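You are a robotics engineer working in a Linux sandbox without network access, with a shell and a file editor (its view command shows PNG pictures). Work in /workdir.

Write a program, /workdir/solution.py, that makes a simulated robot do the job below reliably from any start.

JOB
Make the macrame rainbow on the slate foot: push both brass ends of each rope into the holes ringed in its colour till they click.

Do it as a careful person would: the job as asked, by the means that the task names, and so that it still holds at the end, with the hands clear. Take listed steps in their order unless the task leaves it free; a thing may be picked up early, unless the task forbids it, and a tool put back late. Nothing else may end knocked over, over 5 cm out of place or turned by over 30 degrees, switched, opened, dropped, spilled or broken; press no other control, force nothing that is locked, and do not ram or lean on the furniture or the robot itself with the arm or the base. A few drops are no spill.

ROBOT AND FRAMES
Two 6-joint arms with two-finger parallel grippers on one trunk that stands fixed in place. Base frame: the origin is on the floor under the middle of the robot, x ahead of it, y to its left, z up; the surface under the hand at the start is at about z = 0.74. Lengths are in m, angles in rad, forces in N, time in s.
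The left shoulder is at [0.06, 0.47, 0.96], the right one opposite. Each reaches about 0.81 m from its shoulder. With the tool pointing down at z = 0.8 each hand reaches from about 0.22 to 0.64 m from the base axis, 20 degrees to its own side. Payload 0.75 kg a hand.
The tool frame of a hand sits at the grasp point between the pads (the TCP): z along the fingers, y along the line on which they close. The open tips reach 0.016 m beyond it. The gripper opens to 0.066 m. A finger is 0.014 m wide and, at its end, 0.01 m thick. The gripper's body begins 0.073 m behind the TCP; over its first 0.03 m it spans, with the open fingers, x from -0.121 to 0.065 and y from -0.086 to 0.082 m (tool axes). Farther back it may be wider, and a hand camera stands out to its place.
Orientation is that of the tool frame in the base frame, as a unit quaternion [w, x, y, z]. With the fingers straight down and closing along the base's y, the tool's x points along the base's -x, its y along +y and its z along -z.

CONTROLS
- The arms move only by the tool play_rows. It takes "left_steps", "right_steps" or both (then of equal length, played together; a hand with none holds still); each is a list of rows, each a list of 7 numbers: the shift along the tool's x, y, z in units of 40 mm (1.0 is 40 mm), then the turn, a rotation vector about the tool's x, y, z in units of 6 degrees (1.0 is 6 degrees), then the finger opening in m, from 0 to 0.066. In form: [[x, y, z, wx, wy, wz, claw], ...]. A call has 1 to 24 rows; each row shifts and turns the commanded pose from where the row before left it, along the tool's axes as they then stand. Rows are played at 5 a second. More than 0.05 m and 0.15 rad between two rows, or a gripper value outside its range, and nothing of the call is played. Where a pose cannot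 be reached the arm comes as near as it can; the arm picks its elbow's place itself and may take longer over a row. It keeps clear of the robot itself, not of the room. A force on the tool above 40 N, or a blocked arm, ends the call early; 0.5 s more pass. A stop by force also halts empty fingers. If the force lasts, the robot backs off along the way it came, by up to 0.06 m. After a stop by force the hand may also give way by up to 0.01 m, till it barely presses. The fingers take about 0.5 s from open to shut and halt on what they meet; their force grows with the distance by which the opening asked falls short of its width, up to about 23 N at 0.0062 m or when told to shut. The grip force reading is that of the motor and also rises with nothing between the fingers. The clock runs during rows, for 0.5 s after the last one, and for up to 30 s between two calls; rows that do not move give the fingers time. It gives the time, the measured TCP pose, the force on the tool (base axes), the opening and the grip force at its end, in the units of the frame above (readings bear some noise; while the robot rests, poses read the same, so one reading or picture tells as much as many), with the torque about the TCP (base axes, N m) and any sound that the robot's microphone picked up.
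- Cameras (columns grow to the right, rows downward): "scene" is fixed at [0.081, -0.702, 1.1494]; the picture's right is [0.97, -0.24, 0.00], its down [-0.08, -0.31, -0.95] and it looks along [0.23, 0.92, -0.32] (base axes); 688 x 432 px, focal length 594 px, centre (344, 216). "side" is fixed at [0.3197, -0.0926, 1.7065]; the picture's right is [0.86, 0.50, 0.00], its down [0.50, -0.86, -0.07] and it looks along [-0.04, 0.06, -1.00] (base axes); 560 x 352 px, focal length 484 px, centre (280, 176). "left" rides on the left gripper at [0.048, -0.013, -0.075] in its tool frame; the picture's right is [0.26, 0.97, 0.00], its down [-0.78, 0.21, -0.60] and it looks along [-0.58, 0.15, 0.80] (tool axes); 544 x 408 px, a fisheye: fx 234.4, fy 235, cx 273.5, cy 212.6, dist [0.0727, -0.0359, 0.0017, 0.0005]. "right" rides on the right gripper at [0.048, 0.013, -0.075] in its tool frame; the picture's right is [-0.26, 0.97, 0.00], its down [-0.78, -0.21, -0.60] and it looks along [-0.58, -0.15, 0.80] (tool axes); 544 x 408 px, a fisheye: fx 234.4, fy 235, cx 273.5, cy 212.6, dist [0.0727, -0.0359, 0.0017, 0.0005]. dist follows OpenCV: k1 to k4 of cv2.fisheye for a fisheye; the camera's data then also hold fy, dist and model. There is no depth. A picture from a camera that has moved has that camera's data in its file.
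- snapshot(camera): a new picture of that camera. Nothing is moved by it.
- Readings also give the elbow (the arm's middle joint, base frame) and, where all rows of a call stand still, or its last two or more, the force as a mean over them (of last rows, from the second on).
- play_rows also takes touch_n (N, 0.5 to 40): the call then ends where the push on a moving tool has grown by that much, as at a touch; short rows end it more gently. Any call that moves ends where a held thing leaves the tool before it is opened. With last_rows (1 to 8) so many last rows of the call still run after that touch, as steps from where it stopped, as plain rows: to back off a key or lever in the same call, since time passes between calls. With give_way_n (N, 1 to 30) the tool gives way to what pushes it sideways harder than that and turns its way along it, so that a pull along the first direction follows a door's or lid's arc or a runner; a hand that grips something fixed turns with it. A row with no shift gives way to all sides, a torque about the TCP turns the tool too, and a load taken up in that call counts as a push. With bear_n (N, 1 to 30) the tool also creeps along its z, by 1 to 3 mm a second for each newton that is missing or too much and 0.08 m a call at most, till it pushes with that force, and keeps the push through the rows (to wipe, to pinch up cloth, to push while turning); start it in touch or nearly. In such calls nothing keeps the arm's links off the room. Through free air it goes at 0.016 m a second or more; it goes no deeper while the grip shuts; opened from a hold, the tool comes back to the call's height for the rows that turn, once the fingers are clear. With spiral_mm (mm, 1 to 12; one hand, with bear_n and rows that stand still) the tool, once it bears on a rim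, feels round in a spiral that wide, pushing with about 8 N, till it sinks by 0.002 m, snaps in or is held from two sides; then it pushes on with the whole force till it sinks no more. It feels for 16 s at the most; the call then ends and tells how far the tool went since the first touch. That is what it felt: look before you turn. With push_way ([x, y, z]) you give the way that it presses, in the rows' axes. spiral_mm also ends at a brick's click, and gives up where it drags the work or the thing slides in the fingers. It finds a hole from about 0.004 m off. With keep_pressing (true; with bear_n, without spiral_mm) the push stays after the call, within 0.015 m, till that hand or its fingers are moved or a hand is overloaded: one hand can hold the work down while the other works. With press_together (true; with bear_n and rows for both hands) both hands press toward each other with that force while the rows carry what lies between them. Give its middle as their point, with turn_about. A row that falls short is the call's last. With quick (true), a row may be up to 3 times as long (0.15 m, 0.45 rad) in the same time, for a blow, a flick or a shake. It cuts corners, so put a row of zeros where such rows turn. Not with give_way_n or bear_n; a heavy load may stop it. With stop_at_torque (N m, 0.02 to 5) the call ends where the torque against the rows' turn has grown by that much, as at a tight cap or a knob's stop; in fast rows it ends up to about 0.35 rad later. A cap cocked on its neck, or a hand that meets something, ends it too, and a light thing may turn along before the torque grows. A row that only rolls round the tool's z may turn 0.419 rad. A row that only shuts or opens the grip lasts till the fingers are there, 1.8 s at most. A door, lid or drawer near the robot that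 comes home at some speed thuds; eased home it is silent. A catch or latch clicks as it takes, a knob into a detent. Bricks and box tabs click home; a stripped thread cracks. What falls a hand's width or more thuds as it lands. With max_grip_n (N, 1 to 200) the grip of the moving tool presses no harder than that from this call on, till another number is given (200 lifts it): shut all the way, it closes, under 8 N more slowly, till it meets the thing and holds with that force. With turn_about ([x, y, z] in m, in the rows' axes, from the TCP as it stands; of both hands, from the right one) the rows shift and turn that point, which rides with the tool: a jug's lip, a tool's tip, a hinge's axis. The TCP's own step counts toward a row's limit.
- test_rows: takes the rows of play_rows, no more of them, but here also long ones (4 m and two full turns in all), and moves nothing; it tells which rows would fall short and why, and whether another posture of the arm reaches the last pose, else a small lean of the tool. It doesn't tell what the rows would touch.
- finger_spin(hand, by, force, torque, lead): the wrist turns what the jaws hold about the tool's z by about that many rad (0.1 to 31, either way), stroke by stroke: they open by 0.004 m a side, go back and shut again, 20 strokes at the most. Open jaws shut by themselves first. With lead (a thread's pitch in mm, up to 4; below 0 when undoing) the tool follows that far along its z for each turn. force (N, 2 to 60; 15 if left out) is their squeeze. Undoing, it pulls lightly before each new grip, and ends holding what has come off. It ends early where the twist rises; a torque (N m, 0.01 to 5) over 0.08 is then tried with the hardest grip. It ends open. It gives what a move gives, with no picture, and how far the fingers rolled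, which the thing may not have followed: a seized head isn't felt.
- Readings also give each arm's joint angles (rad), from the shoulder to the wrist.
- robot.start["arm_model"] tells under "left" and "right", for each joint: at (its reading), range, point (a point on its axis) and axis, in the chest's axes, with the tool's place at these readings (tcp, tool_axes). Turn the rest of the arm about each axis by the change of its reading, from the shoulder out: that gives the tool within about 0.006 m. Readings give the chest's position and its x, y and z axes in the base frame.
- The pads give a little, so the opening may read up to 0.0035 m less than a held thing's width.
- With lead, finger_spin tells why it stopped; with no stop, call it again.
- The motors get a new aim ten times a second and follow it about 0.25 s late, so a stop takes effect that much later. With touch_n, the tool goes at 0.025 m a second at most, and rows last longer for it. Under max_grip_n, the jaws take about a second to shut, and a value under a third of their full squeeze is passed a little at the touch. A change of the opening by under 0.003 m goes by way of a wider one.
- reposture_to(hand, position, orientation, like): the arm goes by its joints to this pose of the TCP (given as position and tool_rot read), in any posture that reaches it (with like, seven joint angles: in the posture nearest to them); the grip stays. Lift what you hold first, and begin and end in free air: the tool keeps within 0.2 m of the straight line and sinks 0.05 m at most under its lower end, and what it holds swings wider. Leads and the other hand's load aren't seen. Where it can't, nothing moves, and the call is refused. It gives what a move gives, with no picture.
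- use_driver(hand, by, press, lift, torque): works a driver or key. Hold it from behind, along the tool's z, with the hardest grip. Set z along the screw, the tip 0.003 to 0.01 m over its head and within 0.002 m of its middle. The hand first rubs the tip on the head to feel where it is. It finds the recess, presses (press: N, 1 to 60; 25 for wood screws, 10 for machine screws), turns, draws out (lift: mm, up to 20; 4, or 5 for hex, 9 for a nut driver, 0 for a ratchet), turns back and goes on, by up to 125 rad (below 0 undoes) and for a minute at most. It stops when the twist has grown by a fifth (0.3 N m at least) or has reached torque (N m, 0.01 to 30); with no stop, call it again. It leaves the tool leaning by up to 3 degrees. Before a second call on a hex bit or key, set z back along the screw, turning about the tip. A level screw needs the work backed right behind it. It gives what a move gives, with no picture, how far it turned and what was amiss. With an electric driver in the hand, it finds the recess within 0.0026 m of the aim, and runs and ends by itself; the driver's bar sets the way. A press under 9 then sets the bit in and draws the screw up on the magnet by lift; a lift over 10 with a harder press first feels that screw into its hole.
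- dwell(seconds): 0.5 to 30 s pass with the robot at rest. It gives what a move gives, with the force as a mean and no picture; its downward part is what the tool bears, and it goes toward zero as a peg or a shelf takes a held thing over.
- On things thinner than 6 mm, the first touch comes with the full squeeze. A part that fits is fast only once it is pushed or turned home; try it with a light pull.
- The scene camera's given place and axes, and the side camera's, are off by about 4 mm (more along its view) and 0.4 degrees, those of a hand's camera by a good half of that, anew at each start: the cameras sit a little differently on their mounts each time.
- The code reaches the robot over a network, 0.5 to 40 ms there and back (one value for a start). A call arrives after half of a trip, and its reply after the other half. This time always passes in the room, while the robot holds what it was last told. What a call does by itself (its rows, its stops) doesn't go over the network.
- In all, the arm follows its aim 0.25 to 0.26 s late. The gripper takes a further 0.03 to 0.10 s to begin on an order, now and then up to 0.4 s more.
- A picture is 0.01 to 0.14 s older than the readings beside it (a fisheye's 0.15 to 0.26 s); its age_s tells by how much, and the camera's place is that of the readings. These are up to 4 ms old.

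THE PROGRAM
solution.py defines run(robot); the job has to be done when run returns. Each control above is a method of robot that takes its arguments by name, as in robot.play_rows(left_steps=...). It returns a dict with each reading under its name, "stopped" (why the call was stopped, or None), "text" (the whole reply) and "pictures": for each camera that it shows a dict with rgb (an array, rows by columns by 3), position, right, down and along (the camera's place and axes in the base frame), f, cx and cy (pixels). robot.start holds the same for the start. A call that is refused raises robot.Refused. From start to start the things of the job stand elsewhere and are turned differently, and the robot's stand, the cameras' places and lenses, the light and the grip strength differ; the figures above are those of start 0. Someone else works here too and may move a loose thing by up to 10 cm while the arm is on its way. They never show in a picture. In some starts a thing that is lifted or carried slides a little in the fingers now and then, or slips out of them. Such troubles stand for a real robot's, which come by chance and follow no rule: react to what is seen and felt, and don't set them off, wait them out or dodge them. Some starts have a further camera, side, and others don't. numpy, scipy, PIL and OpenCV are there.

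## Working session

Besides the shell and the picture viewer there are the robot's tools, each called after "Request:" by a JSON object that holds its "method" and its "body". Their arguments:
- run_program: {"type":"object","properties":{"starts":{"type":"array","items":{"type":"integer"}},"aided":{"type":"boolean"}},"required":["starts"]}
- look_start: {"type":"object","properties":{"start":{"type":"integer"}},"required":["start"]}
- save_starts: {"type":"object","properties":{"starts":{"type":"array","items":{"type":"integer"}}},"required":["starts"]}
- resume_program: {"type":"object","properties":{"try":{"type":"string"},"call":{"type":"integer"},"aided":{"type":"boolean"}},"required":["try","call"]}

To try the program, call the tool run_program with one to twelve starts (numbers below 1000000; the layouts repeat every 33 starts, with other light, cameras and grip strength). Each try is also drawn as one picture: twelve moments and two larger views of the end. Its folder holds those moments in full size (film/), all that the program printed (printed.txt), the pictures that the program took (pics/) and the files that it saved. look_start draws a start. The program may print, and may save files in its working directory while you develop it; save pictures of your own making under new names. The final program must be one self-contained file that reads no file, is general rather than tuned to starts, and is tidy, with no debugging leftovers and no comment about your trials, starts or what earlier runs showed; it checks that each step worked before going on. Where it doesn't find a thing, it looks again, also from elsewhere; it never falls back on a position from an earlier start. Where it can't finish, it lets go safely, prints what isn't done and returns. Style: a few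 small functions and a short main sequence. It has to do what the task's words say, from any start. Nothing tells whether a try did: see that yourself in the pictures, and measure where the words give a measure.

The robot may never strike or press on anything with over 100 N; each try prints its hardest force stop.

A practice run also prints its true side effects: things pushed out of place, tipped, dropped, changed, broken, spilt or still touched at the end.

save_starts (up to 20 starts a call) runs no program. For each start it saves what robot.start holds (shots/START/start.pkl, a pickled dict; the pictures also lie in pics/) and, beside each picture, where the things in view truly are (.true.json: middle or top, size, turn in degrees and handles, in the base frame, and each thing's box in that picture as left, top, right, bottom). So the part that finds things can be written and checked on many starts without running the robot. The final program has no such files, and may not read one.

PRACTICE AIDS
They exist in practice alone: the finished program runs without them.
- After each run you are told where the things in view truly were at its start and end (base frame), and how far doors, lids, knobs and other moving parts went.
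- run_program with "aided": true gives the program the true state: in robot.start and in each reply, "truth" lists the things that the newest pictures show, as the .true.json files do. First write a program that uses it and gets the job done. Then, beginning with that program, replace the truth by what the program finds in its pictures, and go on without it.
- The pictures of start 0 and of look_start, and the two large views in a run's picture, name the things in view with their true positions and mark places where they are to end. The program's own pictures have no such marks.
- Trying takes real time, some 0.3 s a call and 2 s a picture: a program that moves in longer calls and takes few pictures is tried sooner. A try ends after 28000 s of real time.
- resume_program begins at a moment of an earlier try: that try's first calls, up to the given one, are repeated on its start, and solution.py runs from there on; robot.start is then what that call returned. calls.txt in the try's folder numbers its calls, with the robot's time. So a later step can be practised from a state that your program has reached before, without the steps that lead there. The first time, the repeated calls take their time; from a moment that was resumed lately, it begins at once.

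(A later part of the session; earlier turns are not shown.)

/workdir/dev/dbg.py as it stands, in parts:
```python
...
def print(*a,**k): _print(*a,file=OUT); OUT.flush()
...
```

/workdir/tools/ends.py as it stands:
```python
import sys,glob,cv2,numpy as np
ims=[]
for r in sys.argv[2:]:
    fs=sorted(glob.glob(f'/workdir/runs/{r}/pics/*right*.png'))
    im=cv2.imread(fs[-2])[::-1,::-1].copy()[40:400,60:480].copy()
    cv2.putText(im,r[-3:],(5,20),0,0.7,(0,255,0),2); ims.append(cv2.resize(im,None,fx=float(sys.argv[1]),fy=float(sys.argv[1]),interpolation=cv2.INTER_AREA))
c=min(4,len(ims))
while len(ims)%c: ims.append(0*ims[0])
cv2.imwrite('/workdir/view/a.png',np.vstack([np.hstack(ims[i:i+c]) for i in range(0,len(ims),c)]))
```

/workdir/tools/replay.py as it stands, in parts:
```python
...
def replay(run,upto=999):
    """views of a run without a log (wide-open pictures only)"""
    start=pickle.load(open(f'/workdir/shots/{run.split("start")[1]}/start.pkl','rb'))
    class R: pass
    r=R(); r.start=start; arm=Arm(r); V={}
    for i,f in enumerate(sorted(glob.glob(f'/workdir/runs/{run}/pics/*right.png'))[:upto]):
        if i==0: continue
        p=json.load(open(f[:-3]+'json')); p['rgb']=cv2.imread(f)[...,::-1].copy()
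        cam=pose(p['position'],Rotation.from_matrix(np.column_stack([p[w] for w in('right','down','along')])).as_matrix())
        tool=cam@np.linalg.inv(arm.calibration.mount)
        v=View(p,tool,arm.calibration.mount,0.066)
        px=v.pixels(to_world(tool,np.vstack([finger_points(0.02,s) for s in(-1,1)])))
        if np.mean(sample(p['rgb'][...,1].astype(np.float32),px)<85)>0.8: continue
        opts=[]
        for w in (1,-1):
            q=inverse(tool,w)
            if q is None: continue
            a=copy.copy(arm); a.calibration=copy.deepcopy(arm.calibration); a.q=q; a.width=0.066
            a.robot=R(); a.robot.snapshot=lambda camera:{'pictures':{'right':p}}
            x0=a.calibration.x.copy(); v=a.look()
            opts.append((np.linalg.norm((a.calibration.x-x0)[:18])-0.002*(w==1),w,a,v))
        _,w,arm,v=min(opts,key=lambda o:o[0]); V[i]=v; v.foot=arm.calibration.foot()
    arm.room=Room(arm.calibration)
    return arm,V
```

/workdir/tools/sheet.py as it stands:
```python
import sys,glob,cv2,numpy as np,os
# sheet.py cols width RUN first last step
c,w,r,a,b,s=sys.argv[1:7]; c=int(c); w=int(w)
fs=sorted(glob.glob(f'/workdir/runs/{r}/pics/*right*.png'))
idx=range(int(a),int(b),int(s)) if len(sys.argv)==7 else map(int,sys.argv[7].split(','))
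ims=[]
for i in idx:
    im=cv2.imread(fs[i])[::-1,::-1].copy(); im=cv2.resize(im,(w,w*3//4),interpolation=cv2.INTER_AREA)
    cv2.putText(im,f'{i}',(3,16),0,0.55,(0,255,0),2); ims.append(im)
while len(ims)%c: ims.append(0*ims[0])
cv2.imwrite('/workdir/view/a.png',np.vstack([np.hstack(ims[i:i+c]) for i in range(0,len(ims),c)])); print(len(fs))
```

Request:
{"method": "run_program", "body": {"starts": [812,813,814,815,816,817,818,819,820,821,822,823]}}

```text
start 812: the program ran to its end; ended at 530 s after 466 calls; force stops 0; side effects: none; picture: runs/069_start812/film.png
truly, at the start (base frame, m): blue rope middle [0.44, -0.282, 0.747]; blue rope brass end middle [0.398, -0.234, 0.748], turned 21.0 degrees; blue rope brass end middle [0.435, -0.219, 0.748], turned -156.0 degrees; yellow rope middle [0.405, -0.133, 0.747]; yellow rope brass end middle [0.411, -0.049, 0.748], turned -27.0 degrees; yellow rope brass end middle [0.449, -0.061, 0.748], turned 165.0 degrees; red rope middle [0.294, -0.116, 0.747]; red rope brass end middle [0.291, -0.01, 0.748], turned -7.0 degrees; red rope brass end middle [0.33, -0.017, 0.748], turned 170.0 degrees; rainbow picture card middle [0.49, 0.101, 0.803], turned -72.0 degrees; white cord middle [0.666, -0.338, 0.741]; slate rainbow foot middle [0.558, -0.161, 0.756], turned -89.0 degrees; maroon cord middle [0.666, -0.052, 0.741]
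truly, at the end (base frame, m): blue rope middle [0.556, -0.161, 0.838]; blue rope brass end middle [0.555, -0.197, 0.778], turned 0.0 degrees; blue rope brass end middle [0.555, -0.126, 0.778], turned -2.0 degrees; yellow rope middle [0.555, -0.162, 0.858]; yellow rope brass end middle [0.554, -0.225, 0.778], turned 4.0 degrees; yellow rope brass end middle [0.556, -0.098, 0.778], turned 21.0 degrees; red rope middle [0.566, -0.162, 0.876]; red rope brass end middle [0.554, -0.253, 0.779], turned 31.0 degrees; red rope brass end middle [0.556, -0.07, 0.778], turned -1.0 degrees; white cord middle [0.666, -0.338, 0.741]; slate rainbow foot middle [0.555, -0.162, 0.756], turned -91.0 degrees

start 813: the program ran to its end; ended at 634 s after 534 calls; force stops 0; side effects: none; picture: runs/069_start813/film.png
truly, at the start (base frame, m): blue rope middle [0.332, -0.016, 0.747]; blue rope brass end middle [0.328, 0.048, 0.748], turned -149.0 degrees; blue rope brass end middle [0.361, 0.034, 0.748], turned 159.0 degrees; yellow rope middle [0.262, -0.141, 0.747]; yellow rope brass end middle [0.268, -0.062, 0.748], turned -24.0 degrees; yellow rope brass end middle [0.289, -0.062, 0.748], turned 175.0 degrees; red rope middle [0.214, -0.022, 0.747]; red rope brass end middle [0.202, 0.083, 0.748], turned -2.0 degrees; red rope brass end middle [0.241, 0.081, 0.748], turned 175.0 degrees; rainbow picture card middle [0.447, 0.209, 0.803], turned -97.0 degrees; slate rainbow foot middle [0.473, -0.062, 0.756], turned -76.0 degrees; maroon cord middle [0.616, 0.048, 0.741]
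truly, at the end (base frame, m): blue rope middle [0.468, -0.058, 0.836]; blue rope brass end middle [0.477, -0.099, 0.778], turned 14.0 degrees; blue rope brass end middle [0.461, -0.03, 0.778], turned 18.0 degrees; yellow rope middle [0.471, -0.064, 0.858]; yellow rope brass end middle [0.484, -0.127, 0.778], turned 16.0 degrees; yellow rope brass end middle [0.455, -0.003, 0.778], turned 17.0 degrees; red rope middle [0.474, -0.065, 0.877]; red rope brass end middle [0.49, -0.154, 0.779], turned 17.0 degrees; red rope brass end middle [0.448, 0.024, 0.778], turned 13.0 degrees; slate rainbow foot middle [0.469, -0.065, 0.756], turned -77.0 degrees; rainbow picture card middle [0.447, 0.209, 0.803], turned -97.0 degrees

start 814: the program ran to its end; ended at 738 s after 617 calls; force stops 0; side effects: none; picture: runs/069_start814/film.png
truly, at the start (base frame, m): blue rope middle [0.354, -0.084, 0.747]; blue rope brass end middle [0.337, -0.023, 0.748], turned -4.0 degrees; blue rope brass end middle [0.377, -0.025, 0.748], turned 178.0 degrees; yellow rope middle [0.276, -0.045, 0.747]; yellow rope brass end middle [0.246, 0.037, 0.748], turned -3.0 degrees; yellow rope brass end middle [0.286, 0.037, 0.748], turned -178.0 degrees; red rope middle [0.214, -0.156, 0.747]; red rope brass end middle [0.194, -0.052, 0.748], turned 2.0 degrees; red rope brass end middle [0.234, -0.052, 0.748], turned 180.0 degrees; rainbow picture card middle [0.455, 0.177, 0.803], turned -110.0 degrees; slate rainbow foot middle [0.462, -0.122, 0.756], turned -94.0 degrees; maroon cord middle [0.616, 0.048, 0.741]; white cord middle [0.616, -0.238, 0.741]
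truly, at the end (base frame, m): blue rope middle [0.46, -0.124, 0.838]; blue rope brass end middle [0.457, -0.159, 0.778], turned -5.0 degrees; blue rope brass end middle [0.463, -0.088, 0.778], turned 10.0 degrees; yellow rope middle [0.461, -0.118, 0.858]; yellow rope brass end middle [0.454, -0.186, 0.778], turned -1.0 degrees; yellow rope brass end middle [0.465, -0.06, 0.778], turned -4.0 degrees; red rope middle [0.464, -0.124, 0.877]; red rope brass end middle [0.452, -0.214, 0.778], turned -3.0 degrees; red rope brass end middle [0.468, -0.032, 0.778], turned -6.0 degrees; slate rainbow foot middle [0.46, -0.123, 0.756], turned -95.0 degrees; white cord middle [0.616, -0.238, 0.741]; rainbow picture card middle [0.455, 0.177, 0.803], turned -110.0 degrees
yellow rope: no loose end can be gripped

start 815: the program ran to its end; ended at 932 s after 770 calls; force stops 0; side effects: none; picture: runs/069_start815/film.png
truly, at the start (base frame, m): blue rope middle [0.347, -0.093, 0.747]; blue rope brass end middle [0.361, -0.031, 0.748], turned -33.0 degrees; blue rope brass end middle [0.395, -0.052, 0.748], turned 150.0 degrees; yellow rope middle [0.278, 0.093, 0.747]; yellow rope brass end middle [0.3, 0.177, 0.748], turned -31.0 degrees; yellow rope brass end middle [0.334, 0.158, 0.748], turned 158.0 degrees; red rope middle [0.262, -0.013, 0.751]; red rope brass end middle [0.228, 0.08, 0.748], turned -179.0 degrees; red rope brass end middle [0.27, 0.095, 0.748], turned -165.0 degrees; slate rainbow foot middle [0.479, -0.028, 0.756], turned -93.0 degrees; rainbow picture card middle [0.53, 0.231, 0.803], turned -82.0 degrees; white cord middle [0.616, -0.138, 0.741]; maroon cord middle [0.616, 0.148, 0.741]
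truly, at the end (base frame, m): blue rope middle [0.477, -0.03, 0.838]; blue rope brass end middle [0.475, -0.065, 0.778], turned -6.0 degrees; blue rope brass end middle [0.479, 0.006, 0.778], turned 16.0 degrees; yellow rope middle [0.477, -0.029, 0.858]; yellow rope brass end middle [0.473, -0.093, 0.779], turned -5.0 degrees; yellow rope brass end middle [0.48, 0.034, 0.778], turned -4.0 degrees; red rope middle [0.474, -0.025, 0.876]; red rope brass end middle [0.471, -0.121, 0.778], turned -1.0 degrees; red rope brass end middle [0.482, 0.062, 0.779], turned 5.0 degrees; slate rainbow foot middle [0.477, -0.029, 0.756], turned -93.0 degrees; white cord middle [0.616, -0.138, 0.741]; rainbow picture card middle [0.53, 0.231, 0.803], turned -82.0 degrees
red rope: something is in the fingers' way
red rope: something is in the fingers' way
red rope: the plug slipped out of the fingers
yellow rope: the arm fell short: stopped in row 8 (right hand): the held thing left the tool; the commanded pose is now the measured one

start 816: the program ran to its end; ended at 614 s after 529 calls; force stops 0; side effects: none; picture: runs/069_start816/film.png
truly, at the start (base frame, m): blue rope middle [0.341, -0.156, 0.747]; blue rope brass end middle [0.339, -0.092, 0.748], turned -18.0 degrees; blue rope brass end middle [0.377, -0.104, 0.748], turned 164.0 degrees; yellow rope middle [0.322, -0.011, 0.747]; yellow rope brass end middle [0.302, 0.07, 0.748], turned -10.0 degrees; yellow rope brass end middle [0.342, 0.071, 0.748], turned -177.0 degrees; red rope middle [0.259, -0.088, 0.747]; red rope brass end middle [0.199, -0.001, 0.748], turned 25.0 degrees; red rope brass end middle [0.236, 0.015, 0.748], turned -157.0 degrees; rainbow picture card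 middle [0.452, 0.135, 0.803], turned -68.0 degrees; slate rainbow foot middle [0.462, -0.134, 0.756], turned -88.0 degrees; white cord middle [0.616, -0.238, 0.741]; maroon cord middle [0.616, 0.048, 0.741]
truly, at the end (base frame, m): blue rope middle [0.458, -0.135, 0.838]; blue rope brass end middle [0.459, -0.171, 0.778], turned 2.0 degrees; blue rope brass end middle [0.456, -0.1, 0.778], turned 13.0 degrees; yellow rope middle [0.459, -0.135, 0.858]; yellow rope brass end middle [0.459, -0.199, 0.778], turned 5.0 degrees; yellow rope brass end middle [0.456, -0.072, 0.778], turned 2.0 degrees; red rope middle [0.463, -0.136, 0.877]; red rope brass end middle [0.46, -0.227, 0.778], turned 7.0 degrees; red rope brass end middle [0.455, -0.044, 0.778], turned 0.0 degrees; slate rainbow foot middle [0.458, -0.135, 0.756], turned -88.0 degrees; white cord middle [0.616, -0.238, 0.741]

start 817: the program ran to its end; ended at 703 s after 596 calls; force stops 0; side effects: none; picture: runs/069_start817/film.png
truly, at the start (base frame, m): blue rope middle [0.341, -0.115, 0.756]; blue rope brass end middle [0.355, -0.051, 0.756], turned -178.0 degrees; blue rope brass end middle [0.4, -0.084, 0.748], turned -168.0 degrees; yellow rope middle [0.339, -0.045, 0.747]; yellow rope brass end middle [0.296, 0.03, 0.748], turned 75.0 degrees; yellow rope brass end middle [0.335, 0.04, 0.748], turned -163.0 degrees; red rope middle [0.265, -0.102, 0.747]; red rope brass end middle [0.201, -0.02, 0.748], turned 32.0 degrees; red rope brass end middle [0.236, 0.0, 0.748], turned -151.0 degrees; rainbow picture card middle [0.478, 0.145, 0.803], turned -103.0 degrees; slate rainbow foot middle [0.504, -0.158, 0.756], turned -68.0 degrees; white cord middle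 [0.616, -0.288, 0.741]; maroon cord middle [0.616, -0.002, 0.741]
truly, at the end (base frame, m): blue rope middle [0.501, -0.163, 0.838]; blue rope brass end middle [0.512, -0.194, 0.778], turned 23.0 degrees; blue rope brass end middle [0.485, -0.129, 0.778], turned 19.0 degrees; yellow rope middle [0.499, -0.16, 0.858]; yellow rope brass end middle [0.522, -0.22, 0.778], turned 18.0 degrees; yellow rope brass end middle [0.475, -0.102, 0.778], turned 22.0 degrees; red rope middle [0.504, -0.162, 0.877]; red rope brass end middle [0.533, -0.246, 0.778], turned 28.0 degrees; red rope brass end middle [0.465, -0.076, 0.778], turned 20.0 degrees; slate rainbow foot middle [0.499, -0.161, 0.756], turned -68.0 degrees; white cord middle [0.616, -0.288, 0.741]; maroon cord middle [0.616, -0.002, 0.741]
yellow rope: the pin sticks in its hole

start 818: the program ran to its end; ended at 673 s after 579 calls; force stops 0; side effects: none; picture: runs/069_start818/film.png
truly, at the start (base frame, m): blue rope middle [0.348, -0.103, 0.747]; blue rope brass end middle [0.344, -0.04, 0.748], turned -16.0 degrees; blue rope brass end middle [0.383, -0.05, 0.748], turned 166.0 degrees; yellow rope middle [0.291, -0.245, 0.747]; yellow rope brass end middle [0.277, -0.163, 0.753], turned 85.0 degrees; yellow rope brass end middle [0.315, -0.163, 0.748], turned -180.0 degrees; red rope middle [0.258, -0.072, 0.747]; red rope brass end middle [0.188, 0.01, 0.748], turned 34.0 degrees; red rope brass end middle [0.223, 0.029, 0.748], turned -151.0 degrees; rainbow picture card middle [0.407, 0.169, 0.803], turned -111.0 degrees; slate rainbow foot middle [0.493, -0.093, 0.756], turned -91.0 degrees; white cord middle [0.616, -0.238, 0.741]; maroon cord middle [0.616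, 0.048, 0.741]
truly, at the end (base frame, m): blue rope middle [0.49, -0.095, 0.838]; blue rope brass end middle [0.488, -0.13, 0.778], turned 0.0 degrees; blue rope brass end middle [0.49, -0.059, 0.778], turned -2.0 degrees; yellow rope middle [0.49, -0.095, 0.858]; yellow rope brass end middle [0.487, -0.158, 0.778], turned -1.0 degrees; yellow rope brass end middle [0.491, -0.031, 0.778], turned 4.0 degrees; red rope middle [0.49, -0.093, 0.877]; red rope brass end middle [0.487, -0.186, 0.778], turned 1.0 degrees; red rope brass end middle [0.492, -0.003, 0.778], turned 19.0 degrees; slate rainbow foot middle [0.489, -0.094, 0.756], turned -92.0 degrees; white cord middle [0.616, -0.238, 0.741]; rainbow picture card middle [0.407, 0.169, 0.803], turned -111.0 degrees
yellow rope: the arm fell short: stopped in row 1 (right hand): the held thing left the tool; the commanded pose is now the measured one
blue rope: the arm fell short: stopped in row 1 (right hand): the held thing left the tool; the commanded pose is now the measured one

start 819: the program ran to its end; ended at 788 s after 632 calls; force stops 0; side effects: none; picture: runs/069_start819/film.png
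truly, at the start (base frame, m): blue rope middle [0.356, -0.067, 0.747]; blue rope brass end middle [0.337, -0.007, 0.748], turned -2.0 degrees; blue rope brass end middle [0.377, -0.007, 0.748], turned -179.0 degrees; yellow rope middle [0.286, -0.111, 0.747]; yellow rope brass end middle [0.265, -0.029, 0.748], turned -147.0 degrees; yellow rope brass end middle [0.305, -0.029, 0.748], turned -177.0 degrees; red rope middle [0.214, -0.058, 0.747]; red rope brass end middle [0.208, 0.046, 0.748], turned -3.0 degrees; red rope brass end middle [0.247, 0.043, 0.748], turned 174.0 degrees; slate rainbow foot middle [0.472, -0.118, 0.756], turned -98.0 degrees; rainbow picture card middle [0.469, 0.17, 0.803], turned -83.0 degrees; white cord middle [0.616, -0.238, 0.741]; maroon cord middle [0.616, 0.048, 0.741]
truly, at the end (base frame, m): blue rope middle [0.47, -0.119, 0.838]; blue rope brass end middle [0.464, -0.154, 0.778], turned -10.0 degrees; blue rope brass end middle [0.475, -0.084, 0.778], turned 5.0 degrees; yellow rope middle [0.471, -0.118, 0.858]; yellow rope brass end middle [0.46, -0.182, 0.778], turned -7.0 degrees; yellow rope brass end middle [0.479, -0.056, 0.778], turned -7.0 degrees; red rope middle [0.477, -0.123, 0.877]; red rope brass end middle [0.456, -0.209, 0.779], turned -1.0 degrees; red rope brass end middle [0.484, -0.028, 0.778], turned -12.0 degrees; slate rainbow foot middle [0.47, -0.119, 0.756], turned -99.0 degrees; white cord middle [0.616, -0.238, 0.741]; maroon cord middle [0.616, 0.048, 0.741]; rainbow picture card middle [0.469, 0.17, 0.803], turned -83.0 degrees
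red rope: the plug is hidden, or not where it was seen
yellow rope: the grip is too shallow

start 820: the program ran to its end; ended at 1652 s after 1294 calls; force stops 0; side effects: none; picture: runs/069_start820/film.png
truly, at the start (base frame, m): blue rope middle [0.336, 0.083, 0.762]; blue rope brass end middle [0.324, 0.019, 0.748], turned -174.0 degrees; blue rope brass end middle [0.381, 0.035, 0.749], turned -78.0 degrees; yellow rope middle [0.315, -0.011, 0.747]; yellow rope brass end middle [0.298, 0.075, 0.748], turned -6.0 degrees; yellow rope brass end middle [0.349, 0.069, 0.748], turned -132.0 degrees; red rope middle [0.285, 0.043, 0.755]; red rope brass end middle [0.257, -0.06, 0.748], turned -16.0 degrees; red rope brass end middle [0.199, -0.029, 0.749], turned -55.0 degrees; rainbow picture card middle [0.518, 0.147, 0.803], turned -84.0 degrees; slate rainbow foot middle [0.501, -0.116, 0.756], turned -105.0 degrees; white cord middle [0.616, -0.238, 0.741]; maroon cord middle [0.616, 0.048, 0.741]
truly, at the end (base frame, m): blue rope middle [0.496, -0.112, 0.838]; blue rope brass end middle [0.509, -0.082, 0.778], turned 163.0 degrees; blue rope brass end middle [0.488, -0.151, 0.778], turned 178.0 degrees; yellow rope middle [0.5, -0.116, 0.857]; yellow rope brass end middle [0.48, -0.177, 0.779], turned -10.0 degrees; yellow rope brass end middle [0.517, -0.055, 0.778], turned -14.0 degrees; red rope middle [0.494, -0.116, 0.875]; red rope brass end middle [0.473, -0.204, 0.778], turned -14.0 degrees; red rope brass end middle [0.525, -0.029, 0.779], turned -11.0 degrees; slate rainbow foot middle [0.499, -0.116, 0.756], turned -107.0 degrees; white cord middle [0.616, -0.238, 0.741]
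red rope: something is in the fingers' way
red rope: the fingers closed on nothing, or on the wrong thing
blue rope: the pin did not go home
blue rope: no loose end can be gripped
blue rope: something is in the fingers' way
blue rope: the pin sticks in its hole

start 821: the program ran to its end; ended at 553 s after 485 calls; force stops 0; side effects: none; picture: runs/069_start821/film.png
truly, at the start (base frame, m): blue rope middle [0.369, -0.199, 0.747]; blue rope brass end middle [0.336, -0.145, 0.748], turned 11.0 degrees; blue rope brass end middle [0.375, -0.136, 0.748], turned -166.0 degrees; yellow rope middle [0.346, -0.008, 0.747]; yellow rope brass end middle [0.341, 0.076, 0.748], turned -19.0 degrees; yellow rope brass end middle [0.38, 0.07, 0.748], turned 173.0 degrees; red rope middle [0.267, -0.098, 0.747]; red rope brass end middle [0.229, 0.001, 0.748], turned 12.0 degrees; red rope brass end middle [0.268, 0.008, 0.748], turned -170.0 degrees; slate rainbow foot middle [0.482, -0.137, 0.756], turned -93.0 degrees; rainbow picture card middle [0.492, 0.151, 0.803], turned -109.0 degrees; white cord middle [0.616, -0.238, 0.741]
truly, at the end (base frame, m): blue rope middle [0.479, -0.138, 0.838]; blue rope brass end middle [0.475, -0.174, 0.778], turned -7.0 degrees; blue rope brass end middle [0.482, -0.103, 0.778], turned -1.0 degrees; yellow rope middle [0.48, -0.138, 0.858]; yellow rope brass end middle [0.473, -0.201, 0.778], turned -13.0 degrees; yellow rope brass end middle [0.485, -0.075, 0.778], turned -5.0 degrees; red rope middle [0.49, -0.139, 0.876]; red rope brass end middle [0.47, -0.229, 0.778], turned 29.0 degrees; red rope brass end middle [0.487, -0.047, 0.778], turned -8.0 degrees; slate rainbow foot middle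 [0.479, -0.138, 0.756], turned -95.0 degrees; white cord middle [0.616, -0.238, 0.741]

start 822: the program ran to its end; ended at 615 s after 523 calls; force stops 0; side effects: none; picture: runs/069_start822/film.png
truly, at the start (base frame, m): blue rope middle [0.347, -0.029, 0.747]; blue rope brass end middle [0.318, 0.028, 0.748], turned 8.0 degrees; blue rope brass end middle [0.357, 0.034, 0.748], turned -170.0 degrees; yellow rope middle [0.289, -0.111, 0.747]; yellow rope brass end middle [0.265, -0.029, 0.748], turned -57.0 degrees; yellow rope brass end middle [0.305, -0.029, 0.748], turned -177.0 degrees; red rope middle [0.211, -0.079, 0.747]; red rope brass end middle [0.193, 0.024, 0.748], turned 6.0 degrees; red rope brass end middle [0.232, 0.027, 0.748], turned -177.0 degrees; rainbow picture card middle [0.486, 0.152, 0.803], turned -99.0 degrees; slate rainbow foot middle [0.485, -0.105, 0.756], turned -89.0 degrees; maroon cord middle [0.616, 0.048, 0.741]; white cord middle [0.616, -0.238, 0.741]
truly, at the end (base frame, m): blue rope middle [0.483, -0.106, 0.838]; blue rope brass end middle [0.481, -0.142, 0.778], turned -1.0 degrees; blue rope brass end middle [0.482, -0.071, 0.778], turned -11.0 degrees; yellow rope middle [0.483, -0.104, 0.858]; yellow rope brass end middle [0.481, -0.17, 0.778], turned 2.0 degrees; yellow rope brass end middle [0.482, -0.043, 0.778], turned 3.0 degrees; red rope middle [0.49, -0.111, 0.877]; red rope brass end middle [0.48, -0.198, 0.778], turned 3.0 degrees; red rope brass end middle [0.483, -0.015, 0.778], turned -27.0 degrees; slate rainbow foot middle [0.481, -0.106, 0.756], turned -91.0 degrees; rainbow picture card middle [0.486, 0.152, 0.803], turned -99.0 degrees; white cord middle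 [0.616, -0.238, 0.741]
red rope: the arm fell short: stopped in row 1 (right hand): the held thing left the tool; the commanded pose is now the measured one

start 823: the program ran to its end; ended at 549 s after 470 calls; force stops 0; side effects: none; picture: runs/069_start823/film.png
truly, at the start (base frame, m): blue rope middle [0.325, -0.156, 0.747]; blue rope brass end middle [0.309, -0.094, 0.748], turned -178.0 degrees; blue rope brass end middle [0.356, -0.099, 0.748], turned 171.0 degrees; yellow rope middle [0.308, -0.095, 0.751]; yellow rope brass end middle [0.284, -0.013, 0.748], turned 4.0 degrees; yellow rope brass end middle [0.333, -0.011, 0.748], turned -23.0 degrees; red rope middle [0.239, -0.206, 0.747]; red rope brass end middle [0.189, -0.113, 0.748], turned 19.0 degrees; red rope brass end middle [0.227, -0.101, 0.748], turned -163.0 degrees; rainbow picture card middle [0.402, 0.151, 0.803], turned -80.0 degrees; slate rainbow foot middle [0.467, -0.106, 0.756], turned -95.0 degrees; white cord middle [0.616, -0.288, 0.741]; maroon cord middle [0.616, -0.002, 0.741]
truly, at the end (base frame, m): blue rope middle [0.464, -0.108, 0.838]; blue rope brass end middle [0.459, -0.143, 0.778], turned -7.0 degrees; blue rope brass end middle [0.468, -0.072, 0.778], turned 2.0 degrees; yellow rope middle [0.461, -0.11, 0.858]; yellow rope brass end middle [0.456, -0.171, 0.778], turned -5.0 degrees; yellow rope brass end middle [0.471, -0.045, 0.778], turned -1.0 degrees; red rope middle [0.476, -0.109, 0.876]; red rope brass end middle [0.453, -0.199, 0.778], turned 24.0 degrees; red rope brass end middle [0.474, -0.017, 0.778], turned -4.0 degrees; slate rainbow foot middle [0.464, -0.108, 0.756], turned -97.0 degrees; white cord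 middle [0.616, -0.288, 0.741]; rainbow picture card middle [0.402, 0.151, 0.803], turned -80.0 degrees
```

```bash
cd /workdir; python tools/ends.py 0.7 $(ls runs | grep ^069)
```

```text
(no output)
```

View /workdir/view/a.png

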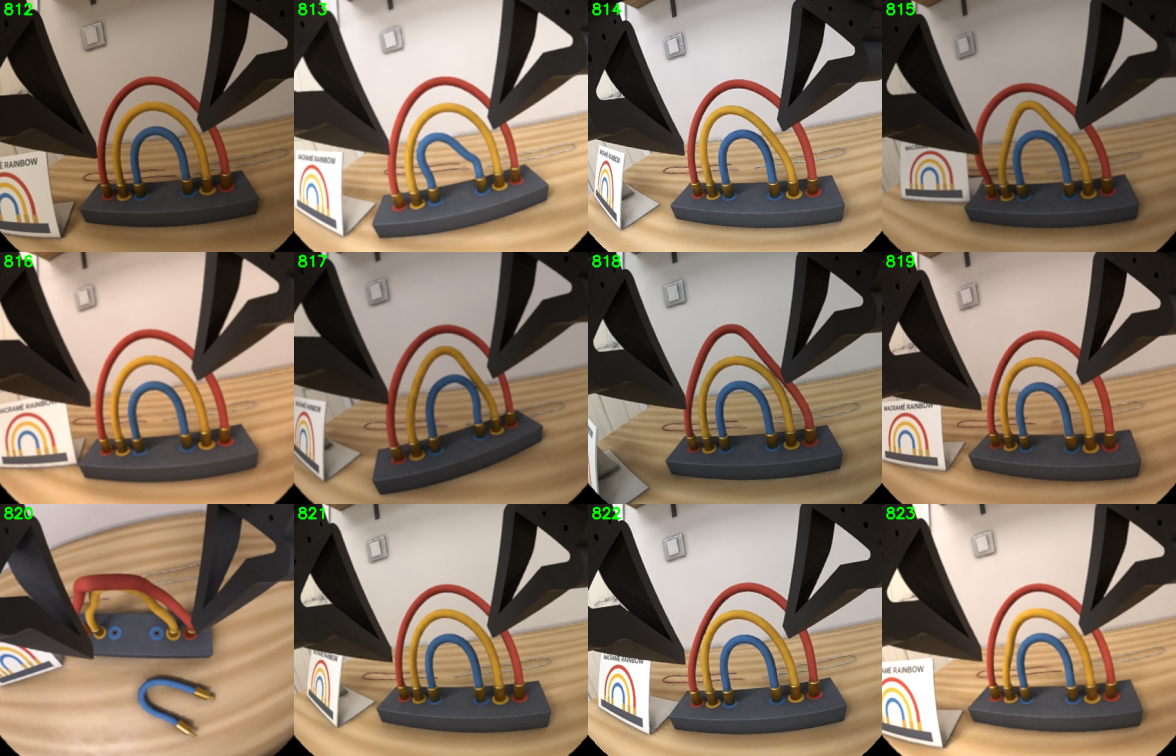

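```bash
cd /workdir; sed -i "s#fs=sorted(glob.glob(f'/workdir/runs/{r}/pics/\*right\*.png'))#fs=sorted(glob.glob(f'/workdir/runs/{r}/pics/*right*.png'),key=lambda f:int(f.split('/')[-1].split('_')[0]))#" tools/ends.py tools/sheet.py; sed -i "s#pics/\*right.png'))\[:upto\]#pics/*right.png'),key=lambda f:int(f.split('/')[-1].split('_')[0]))[:upto]#" tools/replay.py; n=$(ls runs/069_start820/pics/*right.png | wc -l); echo $n; python tools/sheet.py 6 230 069_start820 0 0 0 $(python -c "n=$n; print(','.join(map(str,list(range(n-76,n-8,3))+[n-2])))")
```

```text
225
225
```

View /workdir/view/a.png

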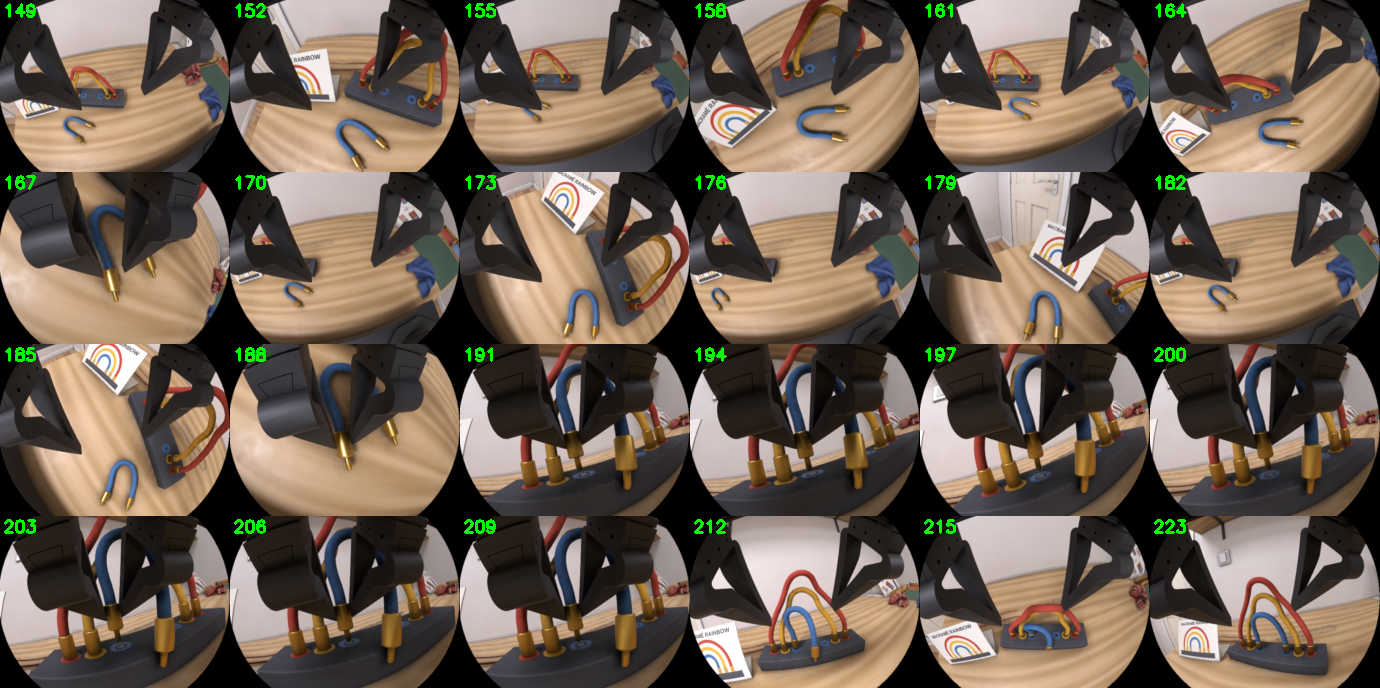

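```bash
cd /workdir; python - <<'E'
import glob,cv2,numpy as np
fs=sorted(glob.glob('runs/069_start820/pics/*right.png'),key=lambda f:int(f.split('/')[-1].split('_')[0]))
ims=[]
for i in list(range(192,211))+[130,135,140,143,145]:
    im=cv2.imread(fs[i])[::-1,::-1][190:350,190:350]; im=cv2.resize(im,None,fx=1.15,fy=1.15,interpolation=cv2.INTER_CUBIC); im=cv2.convertScaleAbs(im,alpha=1.6)
    cv2.putText(im,f'{i}',(3,16),0,0.55,(0,255,0),2); ims.append(im)
cv2.imwrite('view/a.png',np.vstack([np.hstack(ims[i:i+8]) for i in range(0,24,8)]))
E
```

```text
(no output)
```

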